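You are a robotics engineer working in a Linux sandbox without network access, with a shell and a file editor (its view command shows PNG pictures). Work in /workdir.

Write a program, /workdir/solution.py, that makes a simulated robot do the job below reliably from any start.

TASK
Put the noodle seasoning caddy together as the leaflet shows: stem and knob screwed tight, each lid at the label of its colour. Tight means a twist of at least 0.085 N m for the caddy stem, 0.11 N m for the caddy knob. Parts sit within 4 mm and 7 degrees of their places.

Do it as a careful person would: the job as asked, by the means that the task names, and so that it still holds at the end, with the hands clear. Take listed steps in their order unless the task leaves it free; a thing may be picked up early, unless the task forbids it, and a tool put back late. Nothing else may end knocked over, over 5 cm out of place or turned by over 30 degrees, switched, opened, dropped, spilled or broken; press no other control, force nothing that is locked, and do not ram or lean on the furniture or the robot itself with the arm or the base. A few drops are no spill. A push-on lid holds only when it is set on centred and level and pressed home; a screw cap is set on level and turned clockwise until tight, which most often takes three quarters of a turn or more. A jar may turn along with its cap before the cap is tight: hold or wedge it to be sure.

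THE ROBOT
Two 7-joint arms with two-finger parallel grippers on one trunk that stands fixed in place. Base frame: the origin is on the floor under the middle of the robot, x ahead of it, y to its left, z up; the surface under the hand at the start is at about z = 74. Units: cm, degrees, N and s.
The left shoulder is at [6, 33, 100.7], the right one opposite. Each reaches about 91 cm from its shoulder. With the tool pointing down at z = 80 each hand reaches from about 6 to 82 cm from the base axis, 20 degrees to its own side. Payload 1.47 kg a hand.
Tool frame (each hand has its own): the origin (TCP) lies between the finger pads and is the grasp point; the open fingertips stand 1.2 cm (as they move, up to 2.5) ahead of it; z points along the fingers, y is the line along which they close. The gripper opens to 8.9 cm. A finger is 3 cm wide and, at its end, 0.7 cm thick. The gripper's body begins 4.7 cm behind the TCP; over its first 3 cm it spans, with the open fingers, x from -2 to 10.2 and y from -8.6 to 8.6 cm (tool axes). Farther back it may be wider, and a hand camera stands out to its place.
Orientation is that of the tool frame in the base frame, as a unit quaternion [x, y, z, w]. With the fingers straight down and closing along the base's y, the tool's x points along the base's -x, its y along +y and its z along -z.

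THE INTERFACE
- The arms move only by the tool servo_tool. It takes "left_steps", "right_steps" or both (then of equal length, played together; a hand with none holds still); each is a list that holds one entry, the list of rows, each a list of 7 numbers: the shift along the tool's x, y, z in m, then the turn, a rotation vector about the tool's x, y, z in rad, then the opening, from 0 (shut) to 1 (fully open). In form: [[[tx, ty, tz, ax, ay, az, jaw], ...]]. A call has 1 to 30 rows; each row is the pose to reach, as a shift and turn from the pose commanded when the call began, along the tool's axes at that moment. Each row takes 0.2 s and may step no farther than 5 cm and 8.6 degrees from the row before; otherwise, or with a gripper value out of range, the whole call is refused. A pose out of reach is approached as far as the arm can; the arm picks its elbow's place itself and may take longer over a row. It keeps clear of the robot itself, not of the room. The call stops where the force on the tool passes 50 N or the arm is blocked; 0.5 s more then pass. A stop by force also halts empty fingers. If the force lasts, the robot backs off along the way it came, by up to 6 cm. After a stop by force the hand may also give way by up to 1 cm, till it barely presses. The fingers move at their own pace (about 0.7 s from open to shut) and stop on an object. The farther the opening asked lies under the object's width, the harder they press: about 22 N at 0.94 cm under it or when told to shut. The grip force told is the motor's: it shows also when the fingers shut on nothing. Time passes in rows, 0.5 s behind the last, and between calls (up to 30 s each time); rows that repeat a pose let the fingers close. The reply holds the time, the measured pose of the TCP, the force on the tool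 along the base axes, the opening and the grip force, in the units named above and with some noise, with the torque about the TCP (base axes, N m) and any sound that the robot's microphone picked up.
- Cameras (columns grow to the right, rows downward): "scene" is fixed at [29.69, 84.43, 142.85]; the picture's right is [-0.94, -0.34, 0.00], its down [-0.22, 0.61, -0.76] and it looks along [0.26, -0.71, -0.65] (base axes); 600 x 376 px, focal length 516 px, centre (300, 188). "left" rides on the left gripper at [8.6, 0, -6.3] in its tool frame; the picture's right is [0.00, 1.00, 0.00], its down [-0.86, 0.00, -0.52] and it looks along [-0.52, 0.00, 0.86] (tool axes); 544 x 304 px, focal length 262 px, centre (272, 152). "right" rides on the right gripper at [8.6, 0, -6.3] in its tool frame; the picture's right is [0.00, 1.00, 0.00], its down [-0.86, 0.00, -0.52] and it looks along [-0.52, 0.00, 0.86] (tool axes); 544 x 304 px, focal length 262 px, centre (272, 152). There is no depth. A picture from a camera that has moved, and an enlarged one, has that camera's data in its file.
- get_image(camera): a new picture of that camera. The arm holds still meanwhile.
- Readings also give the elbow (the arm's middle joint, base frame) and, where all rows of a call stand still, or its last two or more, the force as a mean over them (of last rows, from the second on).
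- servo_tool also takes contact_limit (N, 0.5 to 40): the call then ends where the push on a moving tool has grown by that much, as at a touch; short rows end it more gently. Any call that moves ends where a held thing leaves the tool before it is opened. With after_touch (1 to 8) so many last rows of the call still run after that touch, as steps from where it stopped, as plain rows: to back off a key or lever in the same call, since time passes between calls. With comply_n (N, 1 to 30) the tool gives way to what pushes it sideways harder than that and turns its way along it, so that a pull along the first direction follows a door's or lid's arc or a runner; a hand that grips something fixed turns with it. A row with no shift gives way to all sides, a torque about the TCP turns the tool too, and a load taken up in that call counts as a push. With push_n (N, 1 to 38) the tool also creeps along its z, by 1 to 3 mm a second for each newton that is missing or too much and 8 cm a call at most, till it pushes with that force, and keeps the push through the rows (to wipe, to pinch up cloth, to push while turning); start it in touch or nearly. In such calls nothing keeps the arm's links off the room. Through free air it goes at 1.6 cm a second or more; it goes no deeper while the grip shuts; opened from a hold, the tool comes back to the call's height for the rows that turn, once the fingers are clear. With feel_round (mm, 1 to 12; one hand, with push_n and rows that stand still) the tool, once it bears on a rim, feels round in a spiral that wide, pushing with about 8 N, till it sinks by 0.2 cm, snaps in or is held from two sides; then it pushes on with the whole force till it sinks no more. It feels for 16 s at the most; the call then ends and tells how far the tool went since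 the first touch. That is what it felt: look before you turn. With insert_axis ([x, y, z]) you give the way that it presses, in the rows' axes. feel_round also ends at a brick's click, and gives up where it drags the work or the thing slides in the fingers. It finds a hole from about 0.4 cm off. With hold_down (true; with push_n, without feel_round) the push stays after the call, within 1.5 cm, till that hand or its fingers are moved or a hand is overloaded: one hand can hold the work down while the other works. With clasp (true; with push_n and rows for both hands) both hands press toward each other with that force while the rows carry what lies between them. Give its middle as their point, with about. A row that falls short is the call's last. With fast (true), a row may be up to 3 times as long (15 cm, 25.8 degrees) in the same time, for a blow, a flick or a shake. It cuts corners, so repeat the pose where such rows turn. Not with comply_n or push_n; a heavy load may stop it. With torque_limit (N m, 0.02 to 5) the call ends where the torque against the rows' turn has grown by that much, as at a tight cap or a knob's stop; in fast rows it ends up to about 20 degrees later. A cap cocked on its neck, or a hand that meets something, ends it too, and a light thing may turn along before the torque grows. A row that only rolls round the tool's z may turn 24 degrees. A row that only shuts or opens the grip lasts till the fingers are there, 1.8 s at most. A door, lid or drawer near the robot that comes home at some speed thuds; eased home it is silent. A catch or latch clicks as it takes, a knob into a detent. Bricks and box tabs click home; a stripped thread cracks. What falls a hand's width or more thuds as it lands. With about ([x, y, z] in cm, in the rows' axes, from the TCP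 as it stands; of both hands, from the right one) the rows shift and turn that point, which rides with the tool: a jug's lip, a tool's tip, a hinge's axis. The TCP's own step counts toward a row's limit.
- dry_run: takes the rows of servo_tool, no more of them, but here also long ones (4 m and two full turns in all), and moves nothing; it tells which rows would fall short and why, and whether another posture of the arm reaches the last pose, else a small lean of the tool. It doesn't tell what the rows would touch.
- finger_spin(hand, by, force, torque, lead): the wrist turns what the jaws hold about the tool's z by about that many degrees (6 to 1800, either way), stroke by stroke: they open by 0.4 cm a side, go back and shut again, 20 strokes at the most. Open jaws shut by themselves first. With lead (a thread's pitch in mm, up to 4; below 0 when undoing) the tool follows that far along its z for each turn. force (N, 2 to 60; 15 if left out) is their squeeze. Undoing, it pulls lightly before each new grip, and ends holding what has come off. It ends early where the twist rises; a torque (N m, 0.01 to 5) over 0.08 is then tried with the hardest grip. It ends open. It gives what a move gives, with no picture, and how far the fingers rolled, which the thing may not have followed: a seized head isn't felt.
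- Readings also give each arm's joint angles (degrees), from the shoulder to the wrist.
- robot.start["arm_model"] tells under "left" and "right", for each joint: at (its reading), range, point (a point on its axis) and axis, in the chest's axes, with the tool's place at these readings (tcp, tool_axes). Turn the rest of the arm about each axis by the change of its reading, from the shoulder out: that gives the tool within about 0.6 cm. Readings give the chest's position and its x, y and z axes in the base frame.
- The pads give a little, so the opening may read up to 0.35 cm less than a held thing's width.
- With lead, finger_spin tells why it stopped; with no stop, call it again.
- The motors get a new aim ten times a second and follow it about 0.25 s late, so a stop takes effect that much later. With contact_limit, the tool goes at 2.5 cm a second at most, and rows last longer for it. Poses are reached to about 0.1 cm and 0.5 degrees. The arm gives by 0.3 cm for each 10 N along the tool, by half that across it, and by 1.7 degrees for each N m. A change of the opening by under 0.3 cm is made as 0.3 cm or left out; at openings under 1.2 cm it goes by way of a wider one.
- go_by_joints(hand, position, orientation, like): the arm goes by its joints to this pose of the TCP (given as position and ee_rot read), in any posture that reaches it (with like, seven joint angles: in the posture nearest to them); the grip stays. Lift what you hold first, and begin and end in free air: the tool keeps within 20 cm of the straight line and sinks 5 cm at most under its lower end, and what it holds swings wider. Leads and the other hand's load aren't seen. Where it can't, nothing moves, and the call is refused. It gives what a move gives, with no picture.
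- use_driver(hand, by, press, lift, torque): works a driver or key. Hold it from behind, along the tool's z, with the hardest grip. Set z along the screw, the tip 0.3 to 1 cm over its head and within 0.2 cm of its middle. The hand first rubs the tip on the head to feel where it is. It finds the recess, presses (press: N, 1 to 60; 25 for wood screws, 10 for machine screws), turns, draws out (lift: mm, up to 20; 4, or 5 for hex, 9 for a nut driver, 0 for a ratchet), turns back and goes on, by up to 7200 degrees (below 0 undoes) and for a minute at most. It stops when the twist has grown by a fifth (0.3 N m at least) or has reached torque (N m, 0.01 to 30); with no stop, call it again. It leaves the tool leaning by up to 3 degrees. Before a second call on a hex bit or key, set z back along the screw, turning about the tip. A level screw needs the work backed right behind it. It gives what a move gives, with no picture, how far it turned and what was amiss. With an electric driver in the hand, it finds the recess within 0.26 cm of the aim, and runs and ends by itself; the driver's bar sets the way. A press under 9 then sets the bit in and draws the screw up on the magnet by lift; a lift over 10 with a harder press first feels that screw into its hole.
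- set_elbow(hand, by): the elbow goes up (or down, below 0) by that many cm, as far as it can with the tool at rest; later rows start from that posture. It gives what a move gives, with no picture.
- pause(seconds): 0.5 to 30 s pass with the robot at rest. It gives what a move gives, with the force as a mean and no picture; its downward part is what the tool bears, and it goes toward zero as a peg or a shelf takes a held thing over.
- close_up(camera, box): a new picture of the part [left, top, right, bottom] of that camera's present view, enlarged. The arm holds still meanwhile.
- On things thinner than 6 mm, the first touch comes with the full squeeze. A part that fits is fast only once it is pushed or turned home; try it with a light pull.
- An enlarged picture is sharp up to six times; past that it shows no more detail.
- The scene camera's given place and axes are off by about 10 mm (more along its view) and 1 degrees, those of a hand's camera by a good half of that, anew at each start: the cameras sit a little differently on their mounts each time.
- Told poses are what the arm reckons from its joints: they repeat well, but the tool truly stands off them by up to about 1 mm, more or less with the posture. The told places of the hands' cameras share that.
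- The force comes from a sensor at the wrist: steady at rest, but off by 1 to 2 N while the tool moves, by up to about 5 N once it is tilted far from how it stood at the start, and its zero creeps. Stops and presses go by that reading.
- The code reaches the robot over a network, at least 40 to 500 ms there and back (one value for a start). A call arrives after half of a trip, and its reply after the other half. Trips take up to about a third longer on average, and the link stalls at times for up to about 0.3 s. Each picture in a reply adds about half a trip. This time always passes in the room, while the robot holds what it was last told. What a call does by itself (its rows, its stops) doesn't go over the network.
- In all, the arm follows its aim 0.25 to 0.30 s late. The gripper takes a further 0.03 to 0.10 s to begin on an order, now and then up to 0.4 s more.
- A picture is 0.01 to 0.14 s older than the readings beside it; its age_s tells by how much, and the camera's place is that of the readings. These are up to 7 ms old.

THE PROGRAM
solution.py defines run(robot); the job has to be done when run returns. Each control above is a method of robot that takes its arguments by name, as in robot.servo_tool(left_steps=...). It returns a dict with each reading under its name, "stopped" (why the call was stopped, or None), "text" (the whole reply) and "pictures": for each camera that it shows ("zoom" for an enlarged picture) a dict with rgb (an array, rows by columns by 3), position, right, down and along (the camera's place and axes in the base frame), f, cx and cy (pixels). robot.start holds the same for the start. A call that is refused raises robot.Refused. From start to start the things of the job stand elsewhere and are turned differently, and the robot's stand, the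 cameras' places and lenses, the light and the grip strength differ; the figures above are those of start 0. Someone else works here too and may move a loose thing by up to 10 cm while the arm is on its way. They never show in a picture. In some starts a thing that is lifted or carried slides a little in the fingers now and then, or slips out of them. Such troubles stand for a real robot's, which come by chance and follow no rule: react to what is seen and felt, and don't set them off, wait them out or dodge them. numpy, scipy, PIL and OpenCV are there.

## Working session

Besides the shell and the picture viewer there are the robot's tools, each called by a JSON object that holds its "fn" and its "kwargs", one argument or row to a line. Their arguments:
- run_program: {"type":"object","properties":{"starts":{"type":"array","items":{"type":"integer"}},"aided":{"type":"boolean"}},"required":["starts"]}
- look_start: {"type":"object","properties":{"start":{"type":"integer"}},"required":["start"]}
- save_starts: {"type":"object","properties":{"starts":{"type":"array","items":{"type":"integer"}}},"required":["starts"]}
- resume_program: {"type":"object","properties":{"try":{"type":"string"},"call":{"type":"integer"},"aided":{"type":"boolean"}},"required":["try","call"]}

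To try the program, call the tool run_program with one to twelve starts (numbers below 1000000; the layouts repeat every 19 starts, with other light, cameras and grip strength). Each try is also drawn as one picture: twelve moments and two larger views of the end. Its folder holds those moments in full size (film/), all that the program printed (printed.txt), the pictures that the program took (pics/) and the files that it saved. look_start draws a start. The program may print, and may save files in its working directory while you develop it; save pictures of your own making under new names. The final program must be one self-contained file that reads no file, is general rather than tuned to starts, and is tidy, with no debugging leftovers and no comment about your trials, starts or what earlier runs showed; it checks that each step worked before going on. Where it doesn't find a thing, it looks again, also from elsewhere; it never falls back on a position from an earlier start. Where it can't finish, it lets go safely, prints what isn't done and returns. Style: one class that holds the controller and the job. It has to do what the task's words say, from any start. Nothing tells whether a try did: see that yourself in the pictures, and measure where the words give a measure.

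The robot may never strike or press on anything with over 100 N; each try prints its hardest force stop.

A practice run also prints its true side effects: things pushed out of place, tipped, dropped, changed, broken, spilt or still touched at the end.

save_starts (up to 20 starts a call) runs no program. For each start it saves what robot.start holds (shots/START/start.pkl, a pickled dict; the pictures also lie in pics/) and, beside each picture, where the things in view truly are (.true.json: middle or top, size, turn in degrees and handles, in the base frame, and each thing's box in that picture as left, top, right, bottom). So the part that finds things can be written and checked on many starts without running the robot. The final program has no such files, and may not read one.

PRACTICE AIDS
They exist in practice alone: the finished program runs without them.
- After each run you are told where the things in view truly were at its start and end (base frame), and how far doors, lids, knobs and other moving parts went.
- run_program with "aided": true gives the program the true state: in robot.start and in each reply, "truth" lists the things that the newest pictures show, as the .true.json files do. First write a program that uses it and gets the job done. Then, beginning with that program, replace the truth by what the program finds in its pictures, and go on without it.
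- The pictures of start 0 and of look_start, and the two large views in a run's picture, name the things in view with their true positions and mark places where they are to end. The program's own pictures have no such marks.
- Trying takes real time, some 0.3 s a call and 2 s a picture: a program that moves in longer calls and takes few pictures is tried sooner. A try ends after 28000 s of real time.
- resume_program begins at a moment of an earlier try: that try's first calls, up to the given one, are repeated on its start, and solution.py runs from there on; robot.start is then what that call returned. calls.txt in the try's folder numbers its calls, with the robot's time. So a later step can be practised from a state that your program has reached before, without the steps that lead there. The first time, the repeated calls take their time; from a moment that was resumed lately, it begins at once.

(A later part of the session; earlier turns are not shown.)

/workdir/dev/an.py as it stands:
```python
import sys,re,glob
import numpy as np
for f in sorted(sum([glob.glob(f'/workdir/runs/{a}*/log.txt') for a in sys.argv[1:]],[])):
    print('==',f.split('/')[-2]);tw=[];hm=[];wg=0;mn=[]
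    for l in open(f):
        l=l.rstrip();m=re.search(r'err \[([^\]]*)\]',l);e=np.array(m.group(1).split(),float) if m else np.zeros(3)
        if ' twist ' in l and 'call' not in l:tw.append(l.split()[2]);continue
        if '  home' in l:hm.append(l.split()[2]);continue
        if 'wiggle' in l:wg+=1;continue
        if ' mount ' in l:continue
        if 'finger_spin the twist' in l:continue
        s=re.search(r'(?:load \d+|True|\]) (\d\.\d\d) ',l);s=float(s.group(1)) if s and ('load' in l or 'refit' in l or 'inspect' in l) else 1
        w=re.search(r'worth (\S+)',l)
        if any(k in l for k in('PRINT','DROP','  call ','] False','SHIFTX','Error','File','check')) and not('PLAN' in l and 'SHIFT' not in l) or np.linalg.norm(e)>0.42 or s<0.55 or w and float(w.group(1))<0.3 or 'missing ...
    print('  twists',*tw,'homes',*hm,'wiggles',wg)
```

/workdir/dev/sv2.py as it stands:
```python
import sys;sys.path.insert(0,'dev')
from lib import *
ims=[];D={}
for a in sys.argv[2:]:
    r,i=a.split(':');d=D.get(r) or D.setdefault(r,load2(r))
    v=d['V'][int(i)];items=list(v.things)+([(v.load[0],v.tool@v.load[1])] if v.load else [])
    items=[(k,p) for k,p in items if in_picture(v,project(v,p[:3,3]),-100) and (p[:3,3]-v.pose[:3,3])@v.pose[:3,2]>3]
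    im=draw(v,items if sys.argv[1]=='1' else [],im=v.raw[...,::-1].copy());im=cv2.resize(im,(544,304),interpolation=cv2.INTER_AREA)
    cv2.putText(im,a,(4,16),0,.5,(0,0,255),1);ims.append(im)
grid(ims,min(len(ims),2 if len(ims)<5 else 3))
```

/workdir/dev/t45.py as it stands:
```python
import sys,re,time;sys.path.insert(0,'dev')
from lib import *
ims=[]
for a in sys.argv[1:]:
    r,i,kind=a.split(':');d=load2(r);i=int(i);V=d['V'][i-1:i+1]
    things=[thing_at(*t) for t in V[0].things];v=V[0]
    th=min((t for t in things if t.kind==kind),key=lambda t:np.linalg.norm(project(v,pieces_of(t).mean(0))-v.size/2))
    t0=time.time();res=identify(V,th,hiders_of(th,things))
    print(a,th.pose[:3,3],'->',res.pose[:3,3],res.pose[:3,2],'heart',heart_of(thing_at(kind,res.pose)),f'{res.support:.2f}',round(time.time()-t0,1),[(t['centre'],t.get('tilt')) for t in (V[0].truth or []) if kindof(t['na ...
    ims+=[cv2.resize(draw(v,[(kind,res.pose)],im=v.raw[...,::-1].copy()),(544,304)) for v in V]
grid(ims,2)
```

{"fn": "run_program", "kwargs": {
  "starts": [58,66,67,68,69,70,71,72,73,74,75,76],
  "aided": true
}}

```text
start 58: the program ran to its end; ended at 1467 s after 693 calls; force stops 0; side effects: none; picture: runs/028_start58/film.png
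truly, at the start (base frame, cm): caddy tray middle [57.3, 26.2, 75.5], turned -92.0 degrees; seasoning pot middle [56.6, 43.8, 77.4], turned -10.0 degrees; red pot lid middle [58.6, 0.5, 74.8], turned 142.0 degrees; stopper spoon middle [78.6, -2.9, 74.9], turned 20.0 degrees; seasoning pot middle [41.5, 28.3, 77.4], turned -124.0 degrees; yellow pot lid middle [41.1, 13.5, 74.8], turned -37.0 degrees; stopper spoon middle [66.4, 4.9, 74.9], turned 95.0 degrees; seasoning pot middle [47.3, 47.4, 77.4], turned 83.0 degrees; blue pot lid middle [44.7, 4.8, 74.8], turned -89.0 degrees; stopper spoon middle [77.8, -8.7, 74.9], turned 40.0 degrees; seasoning pot middle [65.0, 57.3, 77.4], turned 112.0 degrees; green pot lid middle [56.8, 8.9, 74.8], turned -93.0 degrees; stopper spoon middle [67.7, -21.0, 74.9], turned -175.0 degrees; caddy stem middle [66.1, 13.1, 80.3], turned -103.0 degrees; caddy knob middle [72.5, 38.8, 75.7], turned -85.0 degrees; spoon block middle [69.5, -5.5, 77.9], turned -90.0 degrees
truly, at the end (base frame, cm): caddy tray middle [57.0, 26.3, 75.5], turned -99.0 degrees; seasoning pot middle [62.0, 30.0, 79.0], turned 12.0 degrees; red pot lid middle [53.5, 31.3, 82.5], turned -147.0 degrees; stopper spoon middle [52.2, 22.8, 80.8], turned -123.0 degrees; seasoning pot middle [53.4, 31.3, 79.0], turned -9.0 degrees; yellow pot lid middle [52.3, 22.8, 82.5], turned 26.0 degrees; stopper spoon middle [53.5, 31.2, 80.8], turned -64.0 degrees; seasoning pot middle [60.8, 21.4, 79.0], turned 34.0 degrees; blue pot lid middle [62.0, 29.9, 82.5], turned -17.0 degrees; stopper spoon middle [62.0, 29.8, 80.8], turned -20.0 degrees; seasoning pot middle [52.2, 22.8, 79.0], turned -117.0 degrees; green pot lid middle [60.8, 21.4, 82.5], turned -111.0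 degrees; stopper spoon middle [60.8, 21.5, 80.8], turned -171.0 degrees; caddy stem middle [57.0, 26.3, 81.9], turned 12.0 degrees; caddy knob middle [57.0, 26.3, 88.9], turned 37.0 degrees
Setback: the fingers missed the knob
Setback: the spoon has left the fingers
The caddy is put together.

start 66: the program ran to its end; ended at 1390 s after 564 calls; force stops 0; side effects: none; picture: runs/028_start66/film.png
truly, at the start (base frame, cm): caddy tray middle [52.9, 17.1, 75.5], turned 63.0 degrees; seasoning pot middle [52.9, 42.3, 77.4], turned 59.0 degrees; red pot lid middle [50.9, -12.5, 74.8], turned -85.0 degrees; stopper spoon middle [44.6, -24.0, 74.9], turned 141.0 degrees; seasoning pot middle [38.4, 54.7, 77.4], turned -6.0 degrees; yellow pot lid middle [31.6, 1.4, 74.8], turned 48.0 degrees; stopper spoon middle [53.5, -21.7, 74.9], turned -177.0 degrees; seasoning pot middle [32.2, 19.2, 77.4], turned 115.0 degrees; blue pot lid middle [35.5, -18.9, 74.8], turned 166.0 degrees; stopper spoon middle [40.6, -7.6, 74.9], turned -49.0 degrees; seasoning pot middle [38.5, 36.6, 77.4], turned 123.0 degrees; green pot lid middle [49.6, -1.6, 74.8], turned -95.0 degrees; stopper spoon middle [66.3, -9.0, 74.9], turned -8.0 degrees; caddy stem middle [58.0, -4.4, 80.3], turned -125.0 degrees; caddy knob middle [57.9, 33.8, 75.7], turned 64.0 degrees; spoon block middle [61.9, -19.3, 77.9], turned -82.0 degrees
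truly, at the end (base frame, cm): caddy tray middle [52.8, 17.0, 75.5], turned 57.0 degrees; seasoning pot middle [58.7, 18.3, 79.0], turned 37.0 degrees; red pot lid middle [54.1, 11.1, 82.5], turned 82.0 degrees; stopper spoon middle [58.6, 18.3, 80.8], turned -56.0 degrees; seasoning pot middle [46.9, 15.7, 79.0], turned -158.0 degrees; yellow pot lid middle [58.6, 18.3, 82.5], turned 106.0 degrees; stopper spoon middle [51.5, 22.9, 80.8], turned -35.0 degrees; seasoning pot middle [54.1, 11.0, 79.0], turned 73.0 degrees; blue pot lid middle [46.9, 15.7, 82.5], turned -6.0 degrees; stopper spoon middle [54.1, 11.1, 80.8], turned 178.0 degrees; seasoning pot middle [51.5, 23.0, 79.0], turned -150.0 degrees; green pot lid middle [51.5, 22.9, 82.5], turned 22.0 degrees; stopper spoon middle [46.9, 15.8, 80.8], turned 172.0 degrees; caddy stem middle [52.8, 17.0, 81.9], turned -10.0 degrees; caddy knob middle [52.8, 17.0, 88.9], turned 145.0 degrees
The caddy is put together.

start 67: the program ran to its end; ended at 1662 s after 756 calls; force stops 0; side effects: none; picture: runs/028_start67/film.png
truly, at the start (base frame, cm): caddy tray middle [45.1, 25.2, 75.5], turned -89.0 degrees; seasoning pot middle [31.1, 48.7, 77.4], turned -11.0 degrees; red pot lid middle [41.8, -2.8, 74.8], turned -155.0 degrees; stopper spoon middle [25.9, 11.8, 74.9], turned 166.0 degrees; seasoning pot middle [55.6, 50.3, 77.4], turned 129.0 degrees; yellow pot lid middle [32.3, -0.6, 74.8], turned -51.0 degrees; stopper spoon middle [60.1, -10.5, 74.9], turned -5.0 degrees; seasoning pot middle [40.2, 42.7, 77.4], turned 24.0 degrees; blue pot lid middle [37.5, -11.9, 74.8], turned 53.0 degrees; stopper spoon middle [46.1, -15.5, 74.9], turned 154.0 degrees; seasoning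 pot middle [28.1, 28.1, 77.4], turned 28.0 degrees; green pot lid middle [43.5, 7.2, 74.8], turned 59.0 degrees; stopper spoon middle [24.1, -3.7, 74.9], turned 137.0 degrees; caddy stem middle [56.7, 8.4, 80.3], turned -92.0 degrees; caddy knob middle [55.3, 42.1, 75.7], turned 158.0 degrees; spoon block middle [52.4, -12.1, 77.9], turned -99.0 degrees
truly, at the end (base frame, cm): caddy tray middle [45.1, 25.6, 75.5], turned -96.0 degrees; seasoning pot middle [50.0, 29.4, 79.0], turned -6.0 degrees; red pot lid middle [41.4, 30.3, 82.5], turned 105.0 degrees; stopper spoon middle [50.0, 29.5, 80.8], turned -103.0 degrees; seasoning pot middle [49.1, 20.9, 79.0], turned 83.0 degrees; yellow pot lid middle [40.5, 21.8, 82.5], turned -98.0 degrees; stopper spoon middle [40.6, 21.8, 80.8], turned -177.0 degrees; seasoning pot middle [40.5, 21.7, 79.0], turned -117.0 degrees; blue pot lid middle [50.0, 29.5, 82.5], turned 136.0 degrees; stopper spoon middle [41.3, 30.2, 80.8], turned -16.0 degrees; seasoning pot middle [41.4, 30.3, 79.0], turned 142.0 degrees; green pot lid middle [49.0, 20.9, 82.5], turned -37.0 degrees; stopper spoon middle [49.0, 20.9, 80.8], turned -115.0 degrees; caddy stem middle [45.1, 25.6, 81.9], turned 32.0 degrees; caddy knob middle [45.1, 25.6, 88.9], turned -175.0 degrees
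Setback: the yellow lid has left the fingers
Setback: the yellow lid isn't where it seemed to be
The caddy is put together.

start 68: the program ran to its end; ended at 1287 s after 578 calls; force stops 0; side effects: none; picture: runs/028_start68/film.png
truly, at the start (base frame, cm): caddy tray middle [54.2, 28.1, 75.5], turned -3.0 degrees; seasoning pot middle [67.1, 44.8, 77.4], turned -118.0 degrees; red pot lid middle [59.1, -9.1, 74.8], turned 59.0 degrees; stopper spoon middle [77.1, 1.2, 74.9], turned -3.0 degrees; seasoning pot middle [54.8, 45.8, 77.4], turned -43.0 degrees; yellow pot lid middle [47.8, 11.2, 74.8], turned -113.0 degrees; stopper spoon middle [62.7, -9.3, 75.2], turned 168.0 degrees; seasoning pot middle [69.3, 54.1, 77.4], turned -52.0 degrees; blue pot lid middle [47.3, -9.7, 74.8], turned -102.0 degrees; stopper spoon middle [67.0, 10.8, 74.9], turned 134.0 degrees; seasoning pot middle [44.2, 47.4, 77.4], turned 170.0 degrees; green pot lid middle [57.6, 6.4, 74.8], turned -129.0 degrees; stopper spoon middle [73.7, 15.9, 75.2], turned -16.0 degrees; caddy stem middle [65.0, 2.5, 80.3], turned -107.0 degrees; caddy knob middle [70.6, 30.9, 75.7], turned 32.0 degrees; spoon block middle [72.5, -14.5, 77.9], turned -91.0 degrees
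truly, at the end (base frame, cm): caddy tray middle [54.0, 28.0, 75.5], turned -9.0 degrees; seasoning pot middle [50.4, 32.8, 79.0], turned 54.0 degrees; red pot lid middle [49.2, 24.4, 82.5], turned -61.0 degrees; stopper spoon middle [49.2, 24.4, 80.8], turned -156.0 degrees; seasoning pot middle [59.0, 31.6, 79.0], turned -62.0 degrees; yellow pot lid middle [57.6, 23.1, 82.5], turned -131.0 degrees; stopper spoon middle [59.1, 31.6, 80.8], turned 173.0 degrees; seasoning pot middle [49.1, 24.4, 79.0], turned 69.0 degrees; blue pot lid middle [50.3, 32.8, 82.5], turned 71.0 degrees; stopper spoon middle [57.6, 23.1, 80.8], turned -153.0 degrees; seasoning pot middle [57.7, 23.1, 79.0], turned 121.0 degrees; green pot lid middle [59.0, 31.6, 82.5], turned -79.0 degrees; stopper spoon middle [50.3, 32.8, 80.8], turned 29.0 degrees; caddy stem middle [54.0, 28.0, 81.9], turned 24.0 degrees; caddy knob middle [54.0, 28.0, 88.9], turned 133.0 degrees
The caddy is put together.

start 69: the program ran to its end; ended at 1329 s after 596 calls; force stops 0; side effects: none; picture: runs/028_start69/film.png
truly, at the start (base frame, cm): caddy tray middle [56.6, 26.2, 75.5], turned -93.0 degrees; seasoning pot middle [57.1, 42.4, 77.4], turned 75.0 degrees; red pot lid middle [59.9, 0.1, 74.8], turned 100.0 degrees; stopper spoon middle [63.9, 6.5, 75.2], turned -175.0 degrees; seasoning pot middle [71.1, 50.7, 77.4], turned -35.0 degrees; yellow pot lid middle [44.4, 7.9, 74.8], turned -99.0 degrees; stopper spoon middle [67.5, -12.8, 74.9], turned -165.0 degrees; seasoning pot middle [41.1, 25.3, 77.4], turned 160.0 degrees; blue pot lid middle [46.3, -3.7, 74.8], turned 177.0 degrees; stopper spoon middle [54.4, -9.4, 74.9], turned 144.0 degrees; seasoning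 pot middle [56.3, 56.1, 77.4], turned 84.0 degrees; green pot lid middle [55.5, 10.6, 74.8], turned -152.0 degrees; stopper spoon middle [72.6, 6.3, 75.2], turned -95.0 degrees; caddy stem middle [74.8, 10.2, 80.3], turned -116.0 degrees; caddy knob middle [73.9, 31.6, 75.7], turned 65.0 degrees; spoon block middle [73.2, -7.9, 77.9], turned -92.0 degrees
truly, at the end (base frame, cm): caddy tray middle [56.4, 26.2, 75.5], turned -97.0 degrees; seasoning pot middle [60.2, 21.4, 79.0], turned 38.0 degrees; red pot lid middle [52.8, 30.9, 82.5], turned 33.0 degrees; stopper spoon middle [51.8, 22.6, 80.8], turned 74.0 degrees; seasoning pot middle [52.8, 31.0, 79.0], turned -12.0 degrees; yellow pot lid middle [51.7, 22.6, 82.5], turned 175.0 degrees; stopper spoon middle [52.8, 30.9, 80.8], turned -26.0 degrees; seasoning pot middle [51.7, 22.5, 79.0], turned 23.0 degrees; blue pot lid middle [61.3, 29.9, 82.5], turned -121.0 degrees; stopper spoon middle [60.2, 21.5, 80.8], turned -174.0 degrees; seasoning pot middle [61.3, 29.9, 79.0], turned 97.0 degrees; green pot lid middle [60.3, 21.4, 82.5], turned -169.0 degrees; stopper spoon middle [61.3, 29.9, 80.8], turned 33.0 degrees; caddy stem middle [56.4, 26.2, 81.9], turned 7.0 degrees; caddy knob middle [56.4, 26.2, 88.9], turned 149.0 degrees
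The caddy is put together.

start 70: the program ran to its end; ended at 1356 s after 582 calls; force stops 0; side effects: none; picture: runs/028_start70/film.png
truly, at the start (base frame, cm): caddy tray middle [50.4, 27.8, 75.5], turned -3.0 degrees; seasoning pot middle [43.5, 45.4, 77.4], turned 46.0 degrees; red pot lid middle [47.4, 0.6, 74.8], turned -143.0 degrees; stopper spoon middle [45.3, -16.4, 74.9], turned 7.0 degrees; seasoning pot middle [34.4, 34.5, 77.4], turned 105.0 degrees; yellow pot lid middle [34.8, 5.7, 74.8], turned 173.0 degrees; stopper spoon middle [51.5, -16.8, 74.9], turned -118.0 degrees; seasoning pot middle [32.4, 45.0, 77.4], turned 24.0 degrees; blue pot lid middle [36.8, -12.7, 74.8], turned 18.0 degrees; stopper spoon middle [65.8, -12.1, 74.9], turned 169.0 degrees; seasoning pot middle [51.6, 57.4, 77.4], turned -174.0 degrees; green pot lid middle [44.7, 10.7, 74.8], turned 26.0 degrees; stopper spoon middle [67.9, 0.5, 74.9], turned -83.0 degrees; caddy stem middle [66.1, 16.4, 80.3], turned -118.0 degrees; caddy knob middle [64.8, 33.3, 75.7], turned 12.0 degrees; spoon block middle [57.3, -6.6, 77.9], turned -100.0 degrees
truly, at the end (base frame, cm): caddy tray middle [50.2, 28.0, 75.5], turned -16.0 degrees; seasoning pot middle [55.5, 30.9, 79.0], turned 31.0 degrees; red pot lid middle [45.0, 25.1, 82.5], turned -48.0 degrees; stopper spoon middle [53.1, 22.8, 80.8], turned -142.0 degrees; seasoning pot middle [53.1, 22.7, 79.0], turned 48.0 degrees; yellow pot lid middle [53.1, 22.8, 82.5], turned 158.0 degrees; stopper spoon middle [47.3, 33.3, 80.8], turned -19.0 degrees; seasoning pot middle [45.0, 25.1, 79.0], turned -142.0 degrees; blue pot lid middle [47.3, 33.2, 82.5], turned -179.0 degrees; stopper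 spoon middle [55.5, 30.8, 80.8], turned -129.0 degrees; seasoning pot middle [47.3, 33.4, 79.0], turned -90.0 degrees; green pot lid middle [55.5, 30.8, 82.5], turned 80.0 degrees; stopper spoon middle [45.1, 25.1, 80.8], turned 160.0 degrees; caddy stem middle [50.2, 28.0, 81.9], turned -1.0 degrees; caddy knob middle [50.2, 28.0, 88.9], turned 59.0 degrees
Setback: the fingers missed the pot
The caddy is put together.

start 71: the program ran to its end; ended at 1502 s after 631 calls; force stops 0; side effects: none; picture: runs/028_start71/film.png
truly, at the start (base frame, cm): caddy tray middle [53.6, 9.5, 75.5], turned 110.0 degrees; seasoning pot middle [33.9, 4.7, 77.4], turned -16.0 degrees; red pot lid middle [49.2, -17.8, 74.8], turned 70.0 degrees; stopper spoon middle [33.1, -24.8, 74.9], turned 143.0 degrees; seasoning pot middle [44.0, 28.8, 77.4], turned 84.0 degrees; yellow pot lid middle [31.7, -4.6, 74.8], turned 146.0 degrees; stopper spoon middle [68.0, -32.7, 74.9], turned -171.0 degrees; seasoning pot middle [66.4, 43.0, 77.4], turned -100.0 degrees; blue pot lid middle [30.9, -14.7, 74.8], turned 120.0 degrees; stopper spoon middle [69.1, -24.9, 74.9], turned 12.0 degrees; seasoning pot middle [42.4, 38.0, 77.4], turned -129.0 degrees; green pot lid middle [49.7, -7.3, 74.8], turned 76.0 degrees; stopper spoon middle [53.0, -31.5, 74.9], turned -168.0 degrees; caddy stem middle [60.1, -6.9, 80.3], turned -79.0 degrees; caddy knob middle [63.5, 32.5, 75.7], turned -8.0 degrees; spoon block middle [59.5, -20.5, 77.9], turned -90.0 degrees
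truly, at the end (base frame, cm): caddy tray middle [53.3, 9.4, 75.5], turned 107.0 degrees; seasoning pot middle [58.7, 6.6, 79.0], turned -108.0 degrees; red pot lid middle [58.8, 6.5, 82.5], turned -163.0 degrees; stopper spoon middle [58.8, 6.5, 80.8], turned 176.0 degrees; seasoning pot middle [50.5, 3.9, 79.0], turned -19.0 degrees; yellow pot lid middle [56.2, 14.7, 82.5], turned -97.0 degrees; stopper spoon middle [56.2, 14.7, 80.8], turned -59.0 degrees; seasoning pot middle [48.0, 12.3, 79.0], turned 85.0 degrees; blue pot lid middle [50.5, 4.0, 82.5], turned 66.0 degrees; stopper spoon middle [50.5, 4.0, 80.8], turned -176.0 degrees; seasoning pot middle [56.2, 14.8, 79.0], turned -82.0 degrees; green pot lid middle [48.0, 12.3, 82.5], turned 103.0 degrees; stopper spoon middle [48.0, 12.3, 80.8], turned 43.0 degrees; caddy stem middle [53.3, 9.4, 81.9], turned 39.0 degrees; caddy knob middle [53.3, 9.4, 88.9], turned 73.0 degrees
The caddy is put together.

start 72: the program ran to its end; ended at 1350 s after 599 calls; force stops 0; side effects: none; picture: runs/028_start72/film.png
truly, at the start (base frame, cm): caddy tray middle [59.2, 14.8, 75.5], turned -109.0 degrees; seasoning pot middle [44.0, 34.3, 77.4], turned 160.0 degrees; red pot lid middle [53.0, -15.6, 74.8], turned -14.0 degrees; stopper spoon middle [69.3, -21.6, 75.2], turned 47.0 degrees; seasoning pot middle [43.2, 47.7, 77.4], turned -25.0 degrees; yellow pot lid middle [35.5, -1.2, 74.8], turned 122.0 degrees; stopper spoon middle [42.0, -5.9, 74.9], turned 131.0 degrees; seasoning pot middle [38.6, 16.9, 77.4], turned -40.0 degrees; blue pot lid middle [37.8, -18.2, 74.8], turned 132.0 degrees; stopper spoon middle [43.4, 6.9, 74.9], turned -127.0 degrees; seasoning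 pot middle [53.4, 39.1, 77.4], turned 74.0 degrees; green pot lid middle [51.2, -2.3, 74.8], turned -171.0 degrees; stopper spoon middle [50.6, -7.8, 75.6], turned -9.0 degrees; caddy stem middle [70.8, -0.8, 80.3], turned -119.0 degrees; caddy knob middle [63.5, 33.1, 75.7], turned -176.0 degrees; spoon block middle [62.6, -15.8, 77.9], turned -90.0 degrees
truly, at the end (base frame, cm): caddy tray middle [59.1, 14.9, 75.5], turned -112.0 degrees; seasoning pot middle [56.8, 20.5, 79.0], turned -91.0 degrees; red pot lid middle [56.8, 20.5, 82.5], turned -35.0 degrees; stopper spoon middle [56.8, 20.4, 80.8], turned -52.0 degrees; seasoning pot middle [64.7, 17.2, 79.0], turned -15.0 degrees; yellow pot lid middle [53.6, 12.5, 82.5], turned 18.0 degrees; stopper spoon middle [53.6, 12.5, 80.8], turned 166.0 degrees; seasoning pot middle [53.5, 12.4, 79.0], turned -161.0 degrees; blue pot lid middle [64.7, 17.3, 82.5], turned -169.0 degrees; stopper spoon middle [61.6, 9.3, 80.8], turned -155.0 degrees; seasoning pot middle [61.5, 9.3, 79.0], turned -12.0 degrees; green pot lid middle [61.6, 9.2, 82.5], turned 138.0 degrees; stopper spoon middle [64.7, 17.3, 80.8], turned -48.0 degrees; caddy stem middle [59.1, 14.9, 81.9], turned 10.0 degrees; caddy knob middle [59.1, 14.9, 88.9], turned -83.0 degrees
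The caddy is put together.

start 73: the program ran to its end; ended at 2002 s after 820 calls; force stops 0; side effects: none; picture: runs/028_start73/film.png
truly, at the start (base frame, cm): caddy tray middle [41.1, 22.1, 75.5], turned 176.0 degrees; seasoning pot middle [57.3, 23.7, 77.4], turned -136.0 degrees; red pot lid middle [43.0, -3.8, 74.8], turned -9.0 degrees; stopper spoon middle [58.0, 8.3, 74.9], turned 82.0 degrees; seasoning pot middle [52.9, 42.3, 77.4], turned 7.0 degrees; yellow pot lid middle [38.1, 4.7, 74.8], turned -74.0 degrees; stopper spoon middle [27.2, 0.6, 74.9], turned -176.0 degrees; seasoning pot middle [35.5, 40.0, 77.4], turned -128.0 degrees; blue pot lid middle [43.1, -16.4, 74.8], turned 45.0 degrees; stopper spoon middle [59.8, -12.0, 74.9], turned -7.0 degrees; seasoning pot middle [29.5, 49.5, 77.4], turned -171.0 degrees; green pot lid middle [47.5, 5.2, 74.8], turned 104.0 degrees; stopper spoon middle [53.2, -4.8, 74.9], turned -94.0 degrees; caddy stem middle [54.5, 3.9, 80.3], turned -95.0 degrees; caddy knob middle [57.7, 31.2, 75.7], turned -89.0 degrees; spoon block middle [52.5, -15.6, 77.9], turned -88.0 degrees
truly, at the end (base frame, cm): caddy tray middle [40.9, 22.1, 75.5], turned 172.0 degrees; seasoning pot middle [36.1, 18.4, 79.0], turned -14.0 degrees; red pot lid middle [45.8, 25.7, 82.5], turned 23.0 degrees; stopper spoon middle [45.9, 25.7, 80.8], turned -86.0 degrees; seasoning pot middle [44.7, 17.2, 79.0], turned -31.0 degrees; yellow pot lid middle [37.3, 26.7, 82.5], turned 88.0 degrees; stopper spoon middle [44.7, 17.3, 80.8], turned -138.0 degrees; seasoning pot middle [45.8, 25.8, 79.0], turned -105.0 degrees; blue pot lid middle [44.7, 17.2, 82.5], turned 158.0 degrees; stopper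 spoon middle [36.2, 18.4, 80.8], turned -162.0 degrees; seasoning pot middle [37.3, 26.8, 79.0], turned 22.0 degrees; green pot lid middle [36.2, 18.4, 82.5], turned -174.0 degrees; stopper spoon middle [37.3, 26.7, 80.8], turned -16.0 degrees; caddy stem middle [40.9, 22.1, 81.9], turned 31.0 degrees; caddy knob middle [40.9, 22.1, 88.9], turned -50.0 degrees; spoon block middle [52.5, -15.6, 77.9], turned -88.0 degrees
Setback: the left camera's views don't agree
Setback: the pot has left the fingers
Setback: the right hand has no free way
Setback: the spoon has left the fingers
Setback: the spoon has left the fingers
The caddy is put together.

start 74: the program ran to its end; ended at 1607 s after 683 calls; force stops 0; side effects: none; picture: runs/028_start74/film.png
truly, at the start (base frame, cm): caddy tray middle [58.1, 27.9, 75.5], turned -92.0 degrees; seasoning pot middle [76.7, 34.0, 77.4], turned 2.0 degrees; red pot lid middle [55.6, -2.1, 74.8], turned -14.0 degrees; seasoning pot middle [42.2, 59.9, 77.4], turned 90.0 degrees; yellow pot lid middle [47.7, 9.6, 74.8], turned -58.0 degrees; stopper spoon middle [71.4, 23.4, 74.9], turned -149.0 degrees; seasoning pot middle [63.3, 62.5, 77.4], turned 172.0 degrees; blue pot lid middle [51.8, -16.8, 74.8], turned 167.0 degrees; stopper spoon middle [78.3, -2.6, 74.9], turned 64.0 degrees; seasoning pot middle [74.3, 44.0, 77.4], turned 67.0 degrees; green pot lid middle [62.4, 8.9, 74.8], turned -82.0 degrees; stopper spoon middle [73.3, 18.6, 74.9], turned -61.0 degrees; caddy stem middle [70.0, 10.7, 80.3], turned -112.0 degrees; caddy knob middle [66.4, 43.8, 75.7], turned 96.0 degrees; spoon block middle [69.5, -5.5, 77.9], turned -90.0 degrees
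truly, at the end (base frame, cm): caddy tray middle [57.7, 27.9, 75.5], turned -100.0 degrees; seasoning pot middle [52.8, 24.4, 79.0], turned 122.0 degrees; red pot lid middle [54.2, 32.9, 82.5], turned 147.0 degrees; stopper spoon middle [54.2, 32.8, 80.8], turned -29.0 degrees; seasoning pot middle [61.3, 22.9, 79.0], turned 23.0 degrees; yellow pot lid middle [52.8, 24.3, 82.5], turned -138.0 degrees; stopper spoon middle [61.4, 22.9, 80.8], turned -151.0 degrees; seasoning pot middle [62.8, 31.4, 79.0], turned -118.0 degrees; blue pot lid middle [62.8, 31.4, 82.5], turned -122.0 degrees; stopper spoon middle [52.8, 24.4, 80.8], turned -152.0 degrees; seasoning pot middle [54.3, 32.9, 79.0], turned 87.0 degrees; green pot lid middle [61.4, 22.9, 82.5], turned -122.0 degrees; stopper spoon middle [62.8, 31.5, 80.8], turned -7.0 degrees; caddy stem middle [57.7, 27.9, 81.9], turned 8.0 degrees; caddy knob middle [57.7, 27.9, 88.9], turned -135.0 degrees
Setback: the fingers missed the knob
Setback: the spoon has left the fingers
The caddy is put together.

start 75: the program ran to its end; ended at 2265 s after 1163 calls; force stops 0; side effects: none; picture: runs/028_start75/film.png
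truly, at the start (base frame, cm): caddy tray middle [50.4, 14.0, 75.5], turned -91.0 degrees; seasoning pot middle [51.2, 46.4, 77.4], turned -179.0 degrees; red pot lid middle [48.4, -19.3, 74.8], turned 30.0 degrees; stopper spoon middle [37.2, -13.9, 74.9], turned -58.0 degrees; seasoning pot middle [46.4, 30.5, 77.4], turned 25.0 degrees; yellow pot lid middle [39.1, -2.0, 74.8], turned 155.0 degrees; stopper spoon middle [69.2, -23.8, 74.9], turned 2.0 degrees; seasoning pot middle [59.0, 34.6, 77.4], turned 35.0 degrees; blue pot lid middle [38.1, -23.9, 74.8], turned 28.0 degrees; stopper spoon middle [67.9, 0.4, 74.9], turned -154.0 degrees; seasoning pot middle [69.5, 36.8, 77.4], turned 80.0 degrees; green pot lid middle [49.4, -6.3, 74.8], turned 163.0 degrees; stopper spoon middle [60.0, -35.4, 74.9], turned 95.0 degrees; caddy stem middle [55.6, -13.5, 80.3], turned -109.0 degrees; caddy knob middle [69.5, 27.3, 75.7], turned -72.0 degrees; spoon block middle [64.5, -20.5, 77.9], turned -90.0 degrees
truly, at the end (base frame, cm): caddy tray middle [50.0, 13.9, 75.5], turned -97.0 degrees; seasoning pot middle [53.7, 9.0, 79.0], turned 134.0 degrees; red pot lid middle [46.3, 18.7, 82.5], turned 103.0 degrees; stopper spoon middle [54.9, 17.5, 80.8], turned -46.0 degrees; seasoning pot middle [54.9, 17.6, 79.0], turned 67.0 degrees; yellow pot lid middle [45.3, 10.2, 82.5], turned 67.0 degrees; stopper spoon middle [46.3, 18.7, 80.8], turned -11.0 degrees; seasoning pot middle [45.2, 10.1, 79.0], turned -82.0 degrees; blue pot lid middle [54.9, 17.6, 82.5], turned 44.0 degrees; stopper spoon middle [53.7, 9.0, 80.8], turned -125.0 degrees; seasoning pot middle [46.3, 18.7, 79.0], turned 166.0 degrees; green pot lid middle [53.7, 9.0, 82.5], turned 165.0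 degrees; stopper spoon middle [45.3, 10.1, 80.8], turned 172.0 degrees; caddy stem middle [50.0, 13.9, 81.9], turned 31.0 degrees; caddy knob middle [50.0, 13.9, 88.9], turned 64.0 degrees
Setback: the spoon isn't where it seemed to be
Setback: the spoon isn't where it seemed to be
Setback: the spoon isn't where it seemed to be
Setback: the spoon isn't where it seemed to be
Setback: the spoon isn't where it seemed to be
Setback: the spoon isn't where it seemed to be
Setback: the spoon isn't where it seemed to be
The caddy is put together.

start 76: the program ran to its end; ended at 1551 s after 592 calls; force stops 0; side effects: none; picture: runs/028_start76/film.png
truly, at the start (base frame, cm): caddy tray middle [52.8, 23.7, 75.5], turned -165.0 degrees; seasoning pot middle [63.7, 40.8, 77.4], turned -61.0 degrees; red pot lid middle [57.6, -9.1, 74.8], turned 119.0 degrees; stopper spoon middle [72.8, 13.1, 74.9], turned 19.0 degrees; seasoning pot middle [72.5, 50.1, 77.4], turned -77.0 degrees; yellow pot lid middle [45.2, 4.9, 74.8], turned 140.0 degrees; stopper spoon middle [44.3, -2.2, 74.9], turned -6.0 degrees; seasoning pot middle [42.4, 40.8, 77.4], turned 139.0 degrees; blue pot lid middle [46.4, -18.7, 74.8], turned 74.0 degrees; stopper spoon middle [72.2, 19.7, 74.9], turned -90.0 degrees; seasoning pot middle [54.7, 43.1, 77.4], turned 101.0 degrees; green pot lid middle [55.5, 5.8, 74.8], turned 83.0 degrees; stopper spoon middle [76.9, -7.8, 74.9], turned -6.0 degrees; caddy stem middle [68.3, 7.4, 80.3], turned -99.0 degrees; caddy knob middle [71.6, 33.6, 75.7], turned -127.0 degrees; spoon block middle [69.5, -10.5, 77.9], turned -90.0 degrees
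truly, at the end (base frame, cm): caddy tray middle [53.2, 23.6, 75.5], turned -171.0 degrees; seasoning pot middle [49.7, 18.7, 79.0], turned 161.0 degrees; red pot lid middle [56.9, 28.4, 82.5], turned -142.0 degrees; stopper spoon middle [56.9, 28.4, 80.8], turned -40.0 degrees; seasoning pot middle [48.4, 27.3, 79.0], turned 83.0 degrees; yellow pot lid middle [48.5, 27.2, 82.5], turned 38.0 degrees; stopper spoon middle [58.2, 20.0, 80.8], turned -146.0 degrees; seasoning pot middle [56.9, 28.5, 79.0], turned 175.0 degrees; blue pot lid middle [58.2, 20.0, 82.5], turned 104.0 degrees; stopper spoon middle [49.7, 18.7, 80.8], turned -152.0 degrees; seasoning pot middle [58.2, 20.1, 79.0], turned 59.0 degrees; green pot lid middle [49.7, 18.8, 82.5], turned -9.0 degrees; stopper spoon middle [48.5, 27.2, 80.8], turned -3.0 degrees; caddy stem middle [53.2, 23.6, 81.9], turned 16.0 degrees; caddy knob middle [53.2, 23.6, 88.9], turned -33.0 degrees
The caddy is put together.
```

```bash
cd /workdir; python dev/an.py 028 | cut -c1-175
```

```text
== 028_start58
  [361] PRINT Setback: the fingers missed the knob
  [1101] load 96 0.43 d [-0.28 -0. -0.12] tilt 5.8 w 2.85 err [ 0.74 -0.32 -0.08]
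  [1341] DROP spoon after 18.5s from [68.77 5.15 75.24] at [53.93 5.94 76.46] open 0.0 stopped in row 8 (left hand): the held thing left the tool; the commanded pose is now
  [1341] PRINT Setback: the spoon has left the fingers
  [1467] PRINT The caddy is put together.
  twists 0.14 0.17 homes -0.13 -0.15 -0.13 -0.18 wiggles 0
== 028_start66
  [758] load 54 0.69 d [-0.82 0.1 0.47] tilt 0.0 w 5.33 err [ 0.32 0.67 -0.37]
  [1390] PRINT The caddy is put together.
  twists 0.13 0.18 homes -0.15 -0.18 -0.17 -0.17 wiggles 1
== 028_start67
  [906] DROP yellow after 8.6s from [32.38 -0.65 74. ] at [36.26 9.46 93.41] open 0.0 stopped in row 10 (left hand): the held thing left the tool; the commanded pose is now
  [906] PRINT Setback: the yellow lid has left the fingers
  [1057] PRINT Setback: the yellow lid isn't where it seemed to be
  [1458] PLAN spoon lyin [ 47.13 -13.44] right SHIFT [39. -6.] worth 0.19 w 2.8 open 4.6 z 76.9 yaw 162 lean [ 31. -15.] call 640
  [1662] PRINT The caddy is put together.
  twists 0.15 0.24 homes -0.17 -0.19 -0.14 -0.16 wiggles 2
== 028_start68
  [916] load 74 0.84 d [-0.36 0.08 0.19] tilt 22.2 w 2.53 err [ 0.28 -0.29 0.99]
  [1287] PRINT The caddy is put together.
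  twists 0.15 0.28 homes -0.17 -0.14 -0.18 -0.12 wiggles 1
== 028_start69
  [700] refit pot [55] True 0.51 [41.12 25.21 74. ] err [ 0.02 -0.09 0. ]
  [1114] load 90 0.70 d [ 0.13 -0.1 0.14] tilt 6.5 w 2.44 err [-0.03 0.17 -0.52]
  [1138] inspect spoon 92 lying [59.94 -6.21 75.43] axis [-0.01 0.99 -0.11] 0.70 err [-0.03 -0.15 0.49]
  [1156] refit spoon [94] True 0.79 [60.03 -6.12 75.43] err [ 0.02 -0.06 0.49]
  [1329] PRINT The caddy is put together.
  twists 0.17 0.17 homes -0.01 -0.03 -0.04 -0.06 wiggles 0
== 028_start70
  [599] PRINT Setback: the fingers missed the pot
  [654] PRINT feels_open True
  [1356] PRINT The caddy is put together.
  twists 0.14 0.17 homes -0.14 -0.19 -0.15 -0.16 wiggles 0
== 028_start71
  [1502] PRINT The caddy is put together.
  twists 0.14 0.17 homes -0.08 -0.12 -0.16 -0.1 wiggles 0
== 028_start72
  [226] load 32 0.58 d [0.01 0.18 0.51] tilt 2.2 w 2.47 err [-0.05 -0.34 -0.45]
  [1350] PRINT The caddy is put together.
  twists 0.14 0.19 homes -0.04 -0.05 -0.04 -0.03 wiggles 0
== 028_start73
  [80] PRINT Setback: the left camera's views don't agree
  [813] DROP pot after 9.2s from [29.71 49.58 74. ] at [32.9 39.44 93.79] open 0.0 stopped in row 11 (left hand): the held thing left the tool; the commanded pose is now th
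  [813] PRINT Setback: the pot has left the fingers
  [932] PRINT feels_open True
  [1263] PRINT Setback: the right hand has no free way
  [1320] DROP spoon after 2.7s from [27.14 3.01 75.24] at [27.15 3.01 81.47] open 0.0 stopped in row 9 (left hand): the held thing left the tool; the commanded pose is now 
  [1320] PRINT Setback: the spoon has left the fingers
  [1406] DROP spoon after 5.4s from [26. 0.52 75.35] at [33.49 -4.1 78.77] open 0.0 stopped in row 16 (left hand): the held thing left the tool; the commanded pose is now t
  [1406] PRINT Setback: the spoon has left the fingers
  [1520] refit blue [140] True 0.94 [45.09 16.94 81.7 ] err [ 0.39 -0.16 0. ]
  [1585] load 143 0.96 d [-0.34 -0.05 0.05] tilt 18.4 w 2.5 err [-0.01 -0.2 0.76]
  [2001] PRINT The caddy is put together.
  twists 0.13 0.17 homes -0.15 -0.14 -0.17 -0.13 wiggles 0
== 028_start74
  [404] PRINT Setback: the fingers missed the knob
  [699] load 54 0.53 d [-0.24 0.06 0.28] tilt 0.0 w 5.35 err [-0.08 0.05 -0.18]
  [1195] load 96 0.56 d [-0.03 0.07 0.23] tilt 7.5 w 2.45 err [ 0.34 -1.09 -0.03]
  [1233] PLAN spoon lyin [76.56 -7.23] right SHIFT [60. 6.] worth 0.25 w 2.5 open 4.3 z 77.4 yaw -2 lean [ 3. 16.] call 488
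  [1376] PLAN spoon lyin [80.47 -3.8 ] right SHIFT [54. 0.] worth 0.14 w 2.5 open 4.3 z 77.7 yaw -45 lean [24. 1.] call 562
  [1416] DROP spoon after 13.6s from [80.44 -3.73 75.24] at [58.55 -1. 85.87] open 0.0 stopped in row 5 (right hand): the held thing left the tool; the commanded pose is no
  [1416] PRINT Setback: the spoon has left the fingers
  [1488] load 125 0.98 d [-0.03 -0.15 0.2 ] tilt 5.7 w 2.52 err [-0.1 -0.06 -0.46]
  [1606] PRINT The caddy is put together.
  twists 0.13 0.18 homes -0.17 -0.14 -0.15 -0.17 wiggles 1
== 028_start75
  [179] PRINT Setback: the spoon isn't where it seemed to be
  [265] PRINT Setback: the spoon isn't where it seemed to be
  [378] PRINT Setback: the spoon isn't where it seemed to be
  [501] PRINT Setback: the spoon isn't where it seemed to be
  [618] PRINT Setback: the spoon isn't where it seemed to be
  [744] PRINT Setback: the spoon isn't where it seemed to be
  [864] PRINT Setback: the spoon isn't where it seemed to be
  [1824] load 253 0.73 d [-0.08 -0.09 1.23] tilt 14.3 w 2.48 err [ 0.15 0.01 -0.57]
  [2043] PLAN spoon lyin [ 69.21 -26.22] right SHIFT [66. 0.] worth 0.29 w 2.8 open 4.6 z 77.8 yaw 2 lean [-8. -0.] call 1029
  [2265] PRINT The caddy is put together.
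  twists 0.15 0.17 homes -0.19 -0.15 -0.15 -0.14 wiggles 1
== 028_start76
  [639] refit pot [41] True 0.52 [54.86 43.23 74. ] err [0.16 0.13 0. ]
  [689] refit pot [45] True 0.49 [42.53 40.9 74. ] err [0.13 0.1 0. ]
  [832] load 54 0.53 d [-0.28 -0.18 0.34] tilt 0.0 w 5.38 err [-0.11 -0.23 -0.32]
  [1551] PRINT The caddy is put together.
  twists 0.13 0.17 homes -0.2 -0.16 -0.13 -0.14 wiggles 3
```

```bash
cd /workdir && grep -v 'ELBOW\|  tray\|seats' runs/028_start75/log.txt | sed -n 1,32p | sed 's/tray(.*knob([0-9,-]*)//' | cut -c1-200; python dev/sv2.py 1 028_start75:0 028_start75:1 028_start75:2 028_start75:3 028_start75:26 028_start75:27
```

```text
[31] recognise [0, 7] missing []  spoon(63,-34) spoon(67,3) spoon(35,-15) spoon(70,-26) stem(80,-1)
[64] mount left [0.25 0.06 0.43] [ 0.86 -0.22 -0.49]
[115] mount right [ 0.12  0.35 -1.42] [0.03 0.23 0.06]
[115] recognise [0, 7] missing []  spoon(67,3) spoon(35,-15) spoon(63,-35) spoon(69,-26) stem(56,-14)
[137]   inspect spoon 23 lying [66.76  2.68 75.24] axis [-0.44  0.88  0.14] 0.85 err [-0.05  0.11 -0.  ]
[153]   inspect spoon 25 lying [ 35.05 -15.15  75.24] axis [-0.85 -0.51  0.14] 0.82 err [-0.08  0.01 -0.  ]
[166]   inspect spoon 27 lying [ 62.38 -35.18  75.24] axis [0.98 0.11 0.14] 0.80 err [-0.03 -0.05 -0.  ]
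[179] PRINT Setback: the spoon isn't where it seemed to be
[239] recognise [30, 37, 44] missing []  spoon(67,3) spoon(35,-15) spoon(62,-35) spoon(69,-26) stem(56,-14)
[265] PRINT Setback: the spoon isn't where it seemed to be
[353] recognise [48, 55, 62, 69] missing []  spoon(67,3) spoon(62,-35) spoon(35,-15) spoon(80,-4) stem(56,-14)
[378] PRINT Setback: the spoon isn't where it seemed to be
[470] recognise [74, 81, 88, 95] missing []  spoon(67,3) spoon(62,-35) spoon(35,-15) spoon(94,-18) stem(56,-14)
[501] PRINT Setback: the spoon isn't where it seemed to be
[592] recognise [100, 107, 114, 121] missing []  spoon(67,3) spoon(35,-15) spoon(62,-35) spoon(78,4) stem(56,-14)
[618] PRINT Setback: the spoon isn't where it seemed to be
[712] recognise [126, 133, 140, 147] missing []  spoon(67,3) spoon(35,-15) spoon(62,-35) spoon(86,-18) stem(56,-14)
[744] PRINT Setback: the spoon isn't where it seemed to be
[835] recognise [152, 159, 166, 173] missing []  spoon(67,3) spoon(62,-35) spoon(35,-15) spoon(82,-18) stem(56,-14)
[864] PRINT Setback: the spoon isn't where it seemed to be
[954] recognise [178, 185, 192, 199] missing []  spoon(67,3) spoon(35,-15) spoon(62,-35) spoon(69,-29) stem(56,-14)
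[983]   inspect spoon 203 lying [ 69.21 -26.22  75.24] axis [ 0.02 -0.99  0.14] 0.70 err [-0.03  0.   -0.  ]
[983] PLAN stem stan [ 55.54 -13.55] right SEAT [50.31 13.98] worth 1.00 w 1.6 open 3.8 z 85.1 yaw 20 lean [0. 0.] call 605
[992]   refit stem [205] True 0.97 [ 55.54 -13.45  74.  ] err [-0.06  0.05 -0.05]
[1001]   shut 1.6 [ 55.46 -13.46  85.13] [0.7, -1.1, 0.1]
[1013]   load 207 0.67 d [ 0.02 -0.05  0.  ] tilt 0.0 w 1.6 err [ 0.1  -0.07 -0.05]
[1020]   down True [50.35 13.94 76.13] [0.4, -0.8, 0.6]
[1021]   press (5,) {} [50.33 13.92 76.13] [-1.1, -2.1, 4.7]
[1034]   shut 1.6 [50.24 13.93 87.31] [1.1, -0.4, 0.2]
[1101]   spin 1080.0 [50.24 13.99 86.98]
[1102]   shut 1.55 [50.24 13.99 86.98] [0.1, -0.6, -0.1]
[1145]   call finger_spin the twist at the wrist rose to the torque asked for []
```

View /workdir/v/a.png

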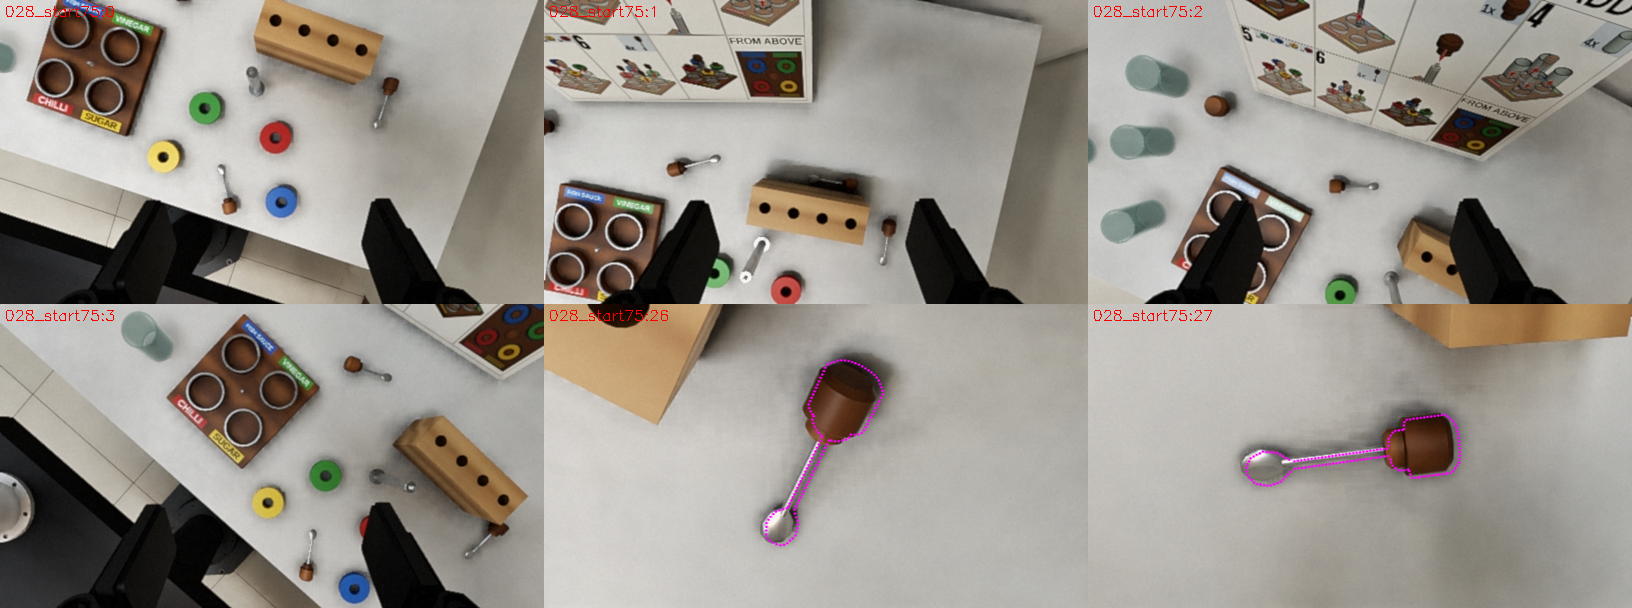

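```bash
cd /workdir && python dev/t45.py 028_start75:29:spoon 028_start75:47:spoon 028_start75:203:spoon
```

```text
028_start75:29:spoon [ 69.26 -26.37  75.24] -> [ 69.28 -26.29  75.24] [ 0.04 -0.99  0.14] heart [ 69.33 -27.51  75.41] 0.57 5.8 [([69.2, -23.8, 74.9], 81)]
028_start75:47:spoon [ 69.23 -26.4   75.24] -> [ 69.27 -26.28  75.24] [ 0.04 -0.99  0.14] heart [ 69.31 -27.5   75.41] 0.56 6.3 [([69.2, -23.8, 74.9], 81)]
028_start75:203:spoon [ 68.93 -28.5   75.24] -> [ 69.21 -26.22  75.24] [ 0.02 -0.99  0.14] heart [ 69.23 -27.44  75.41] 0.70 1.6 [([69.2, -23.8, 74.9], 81)]
```

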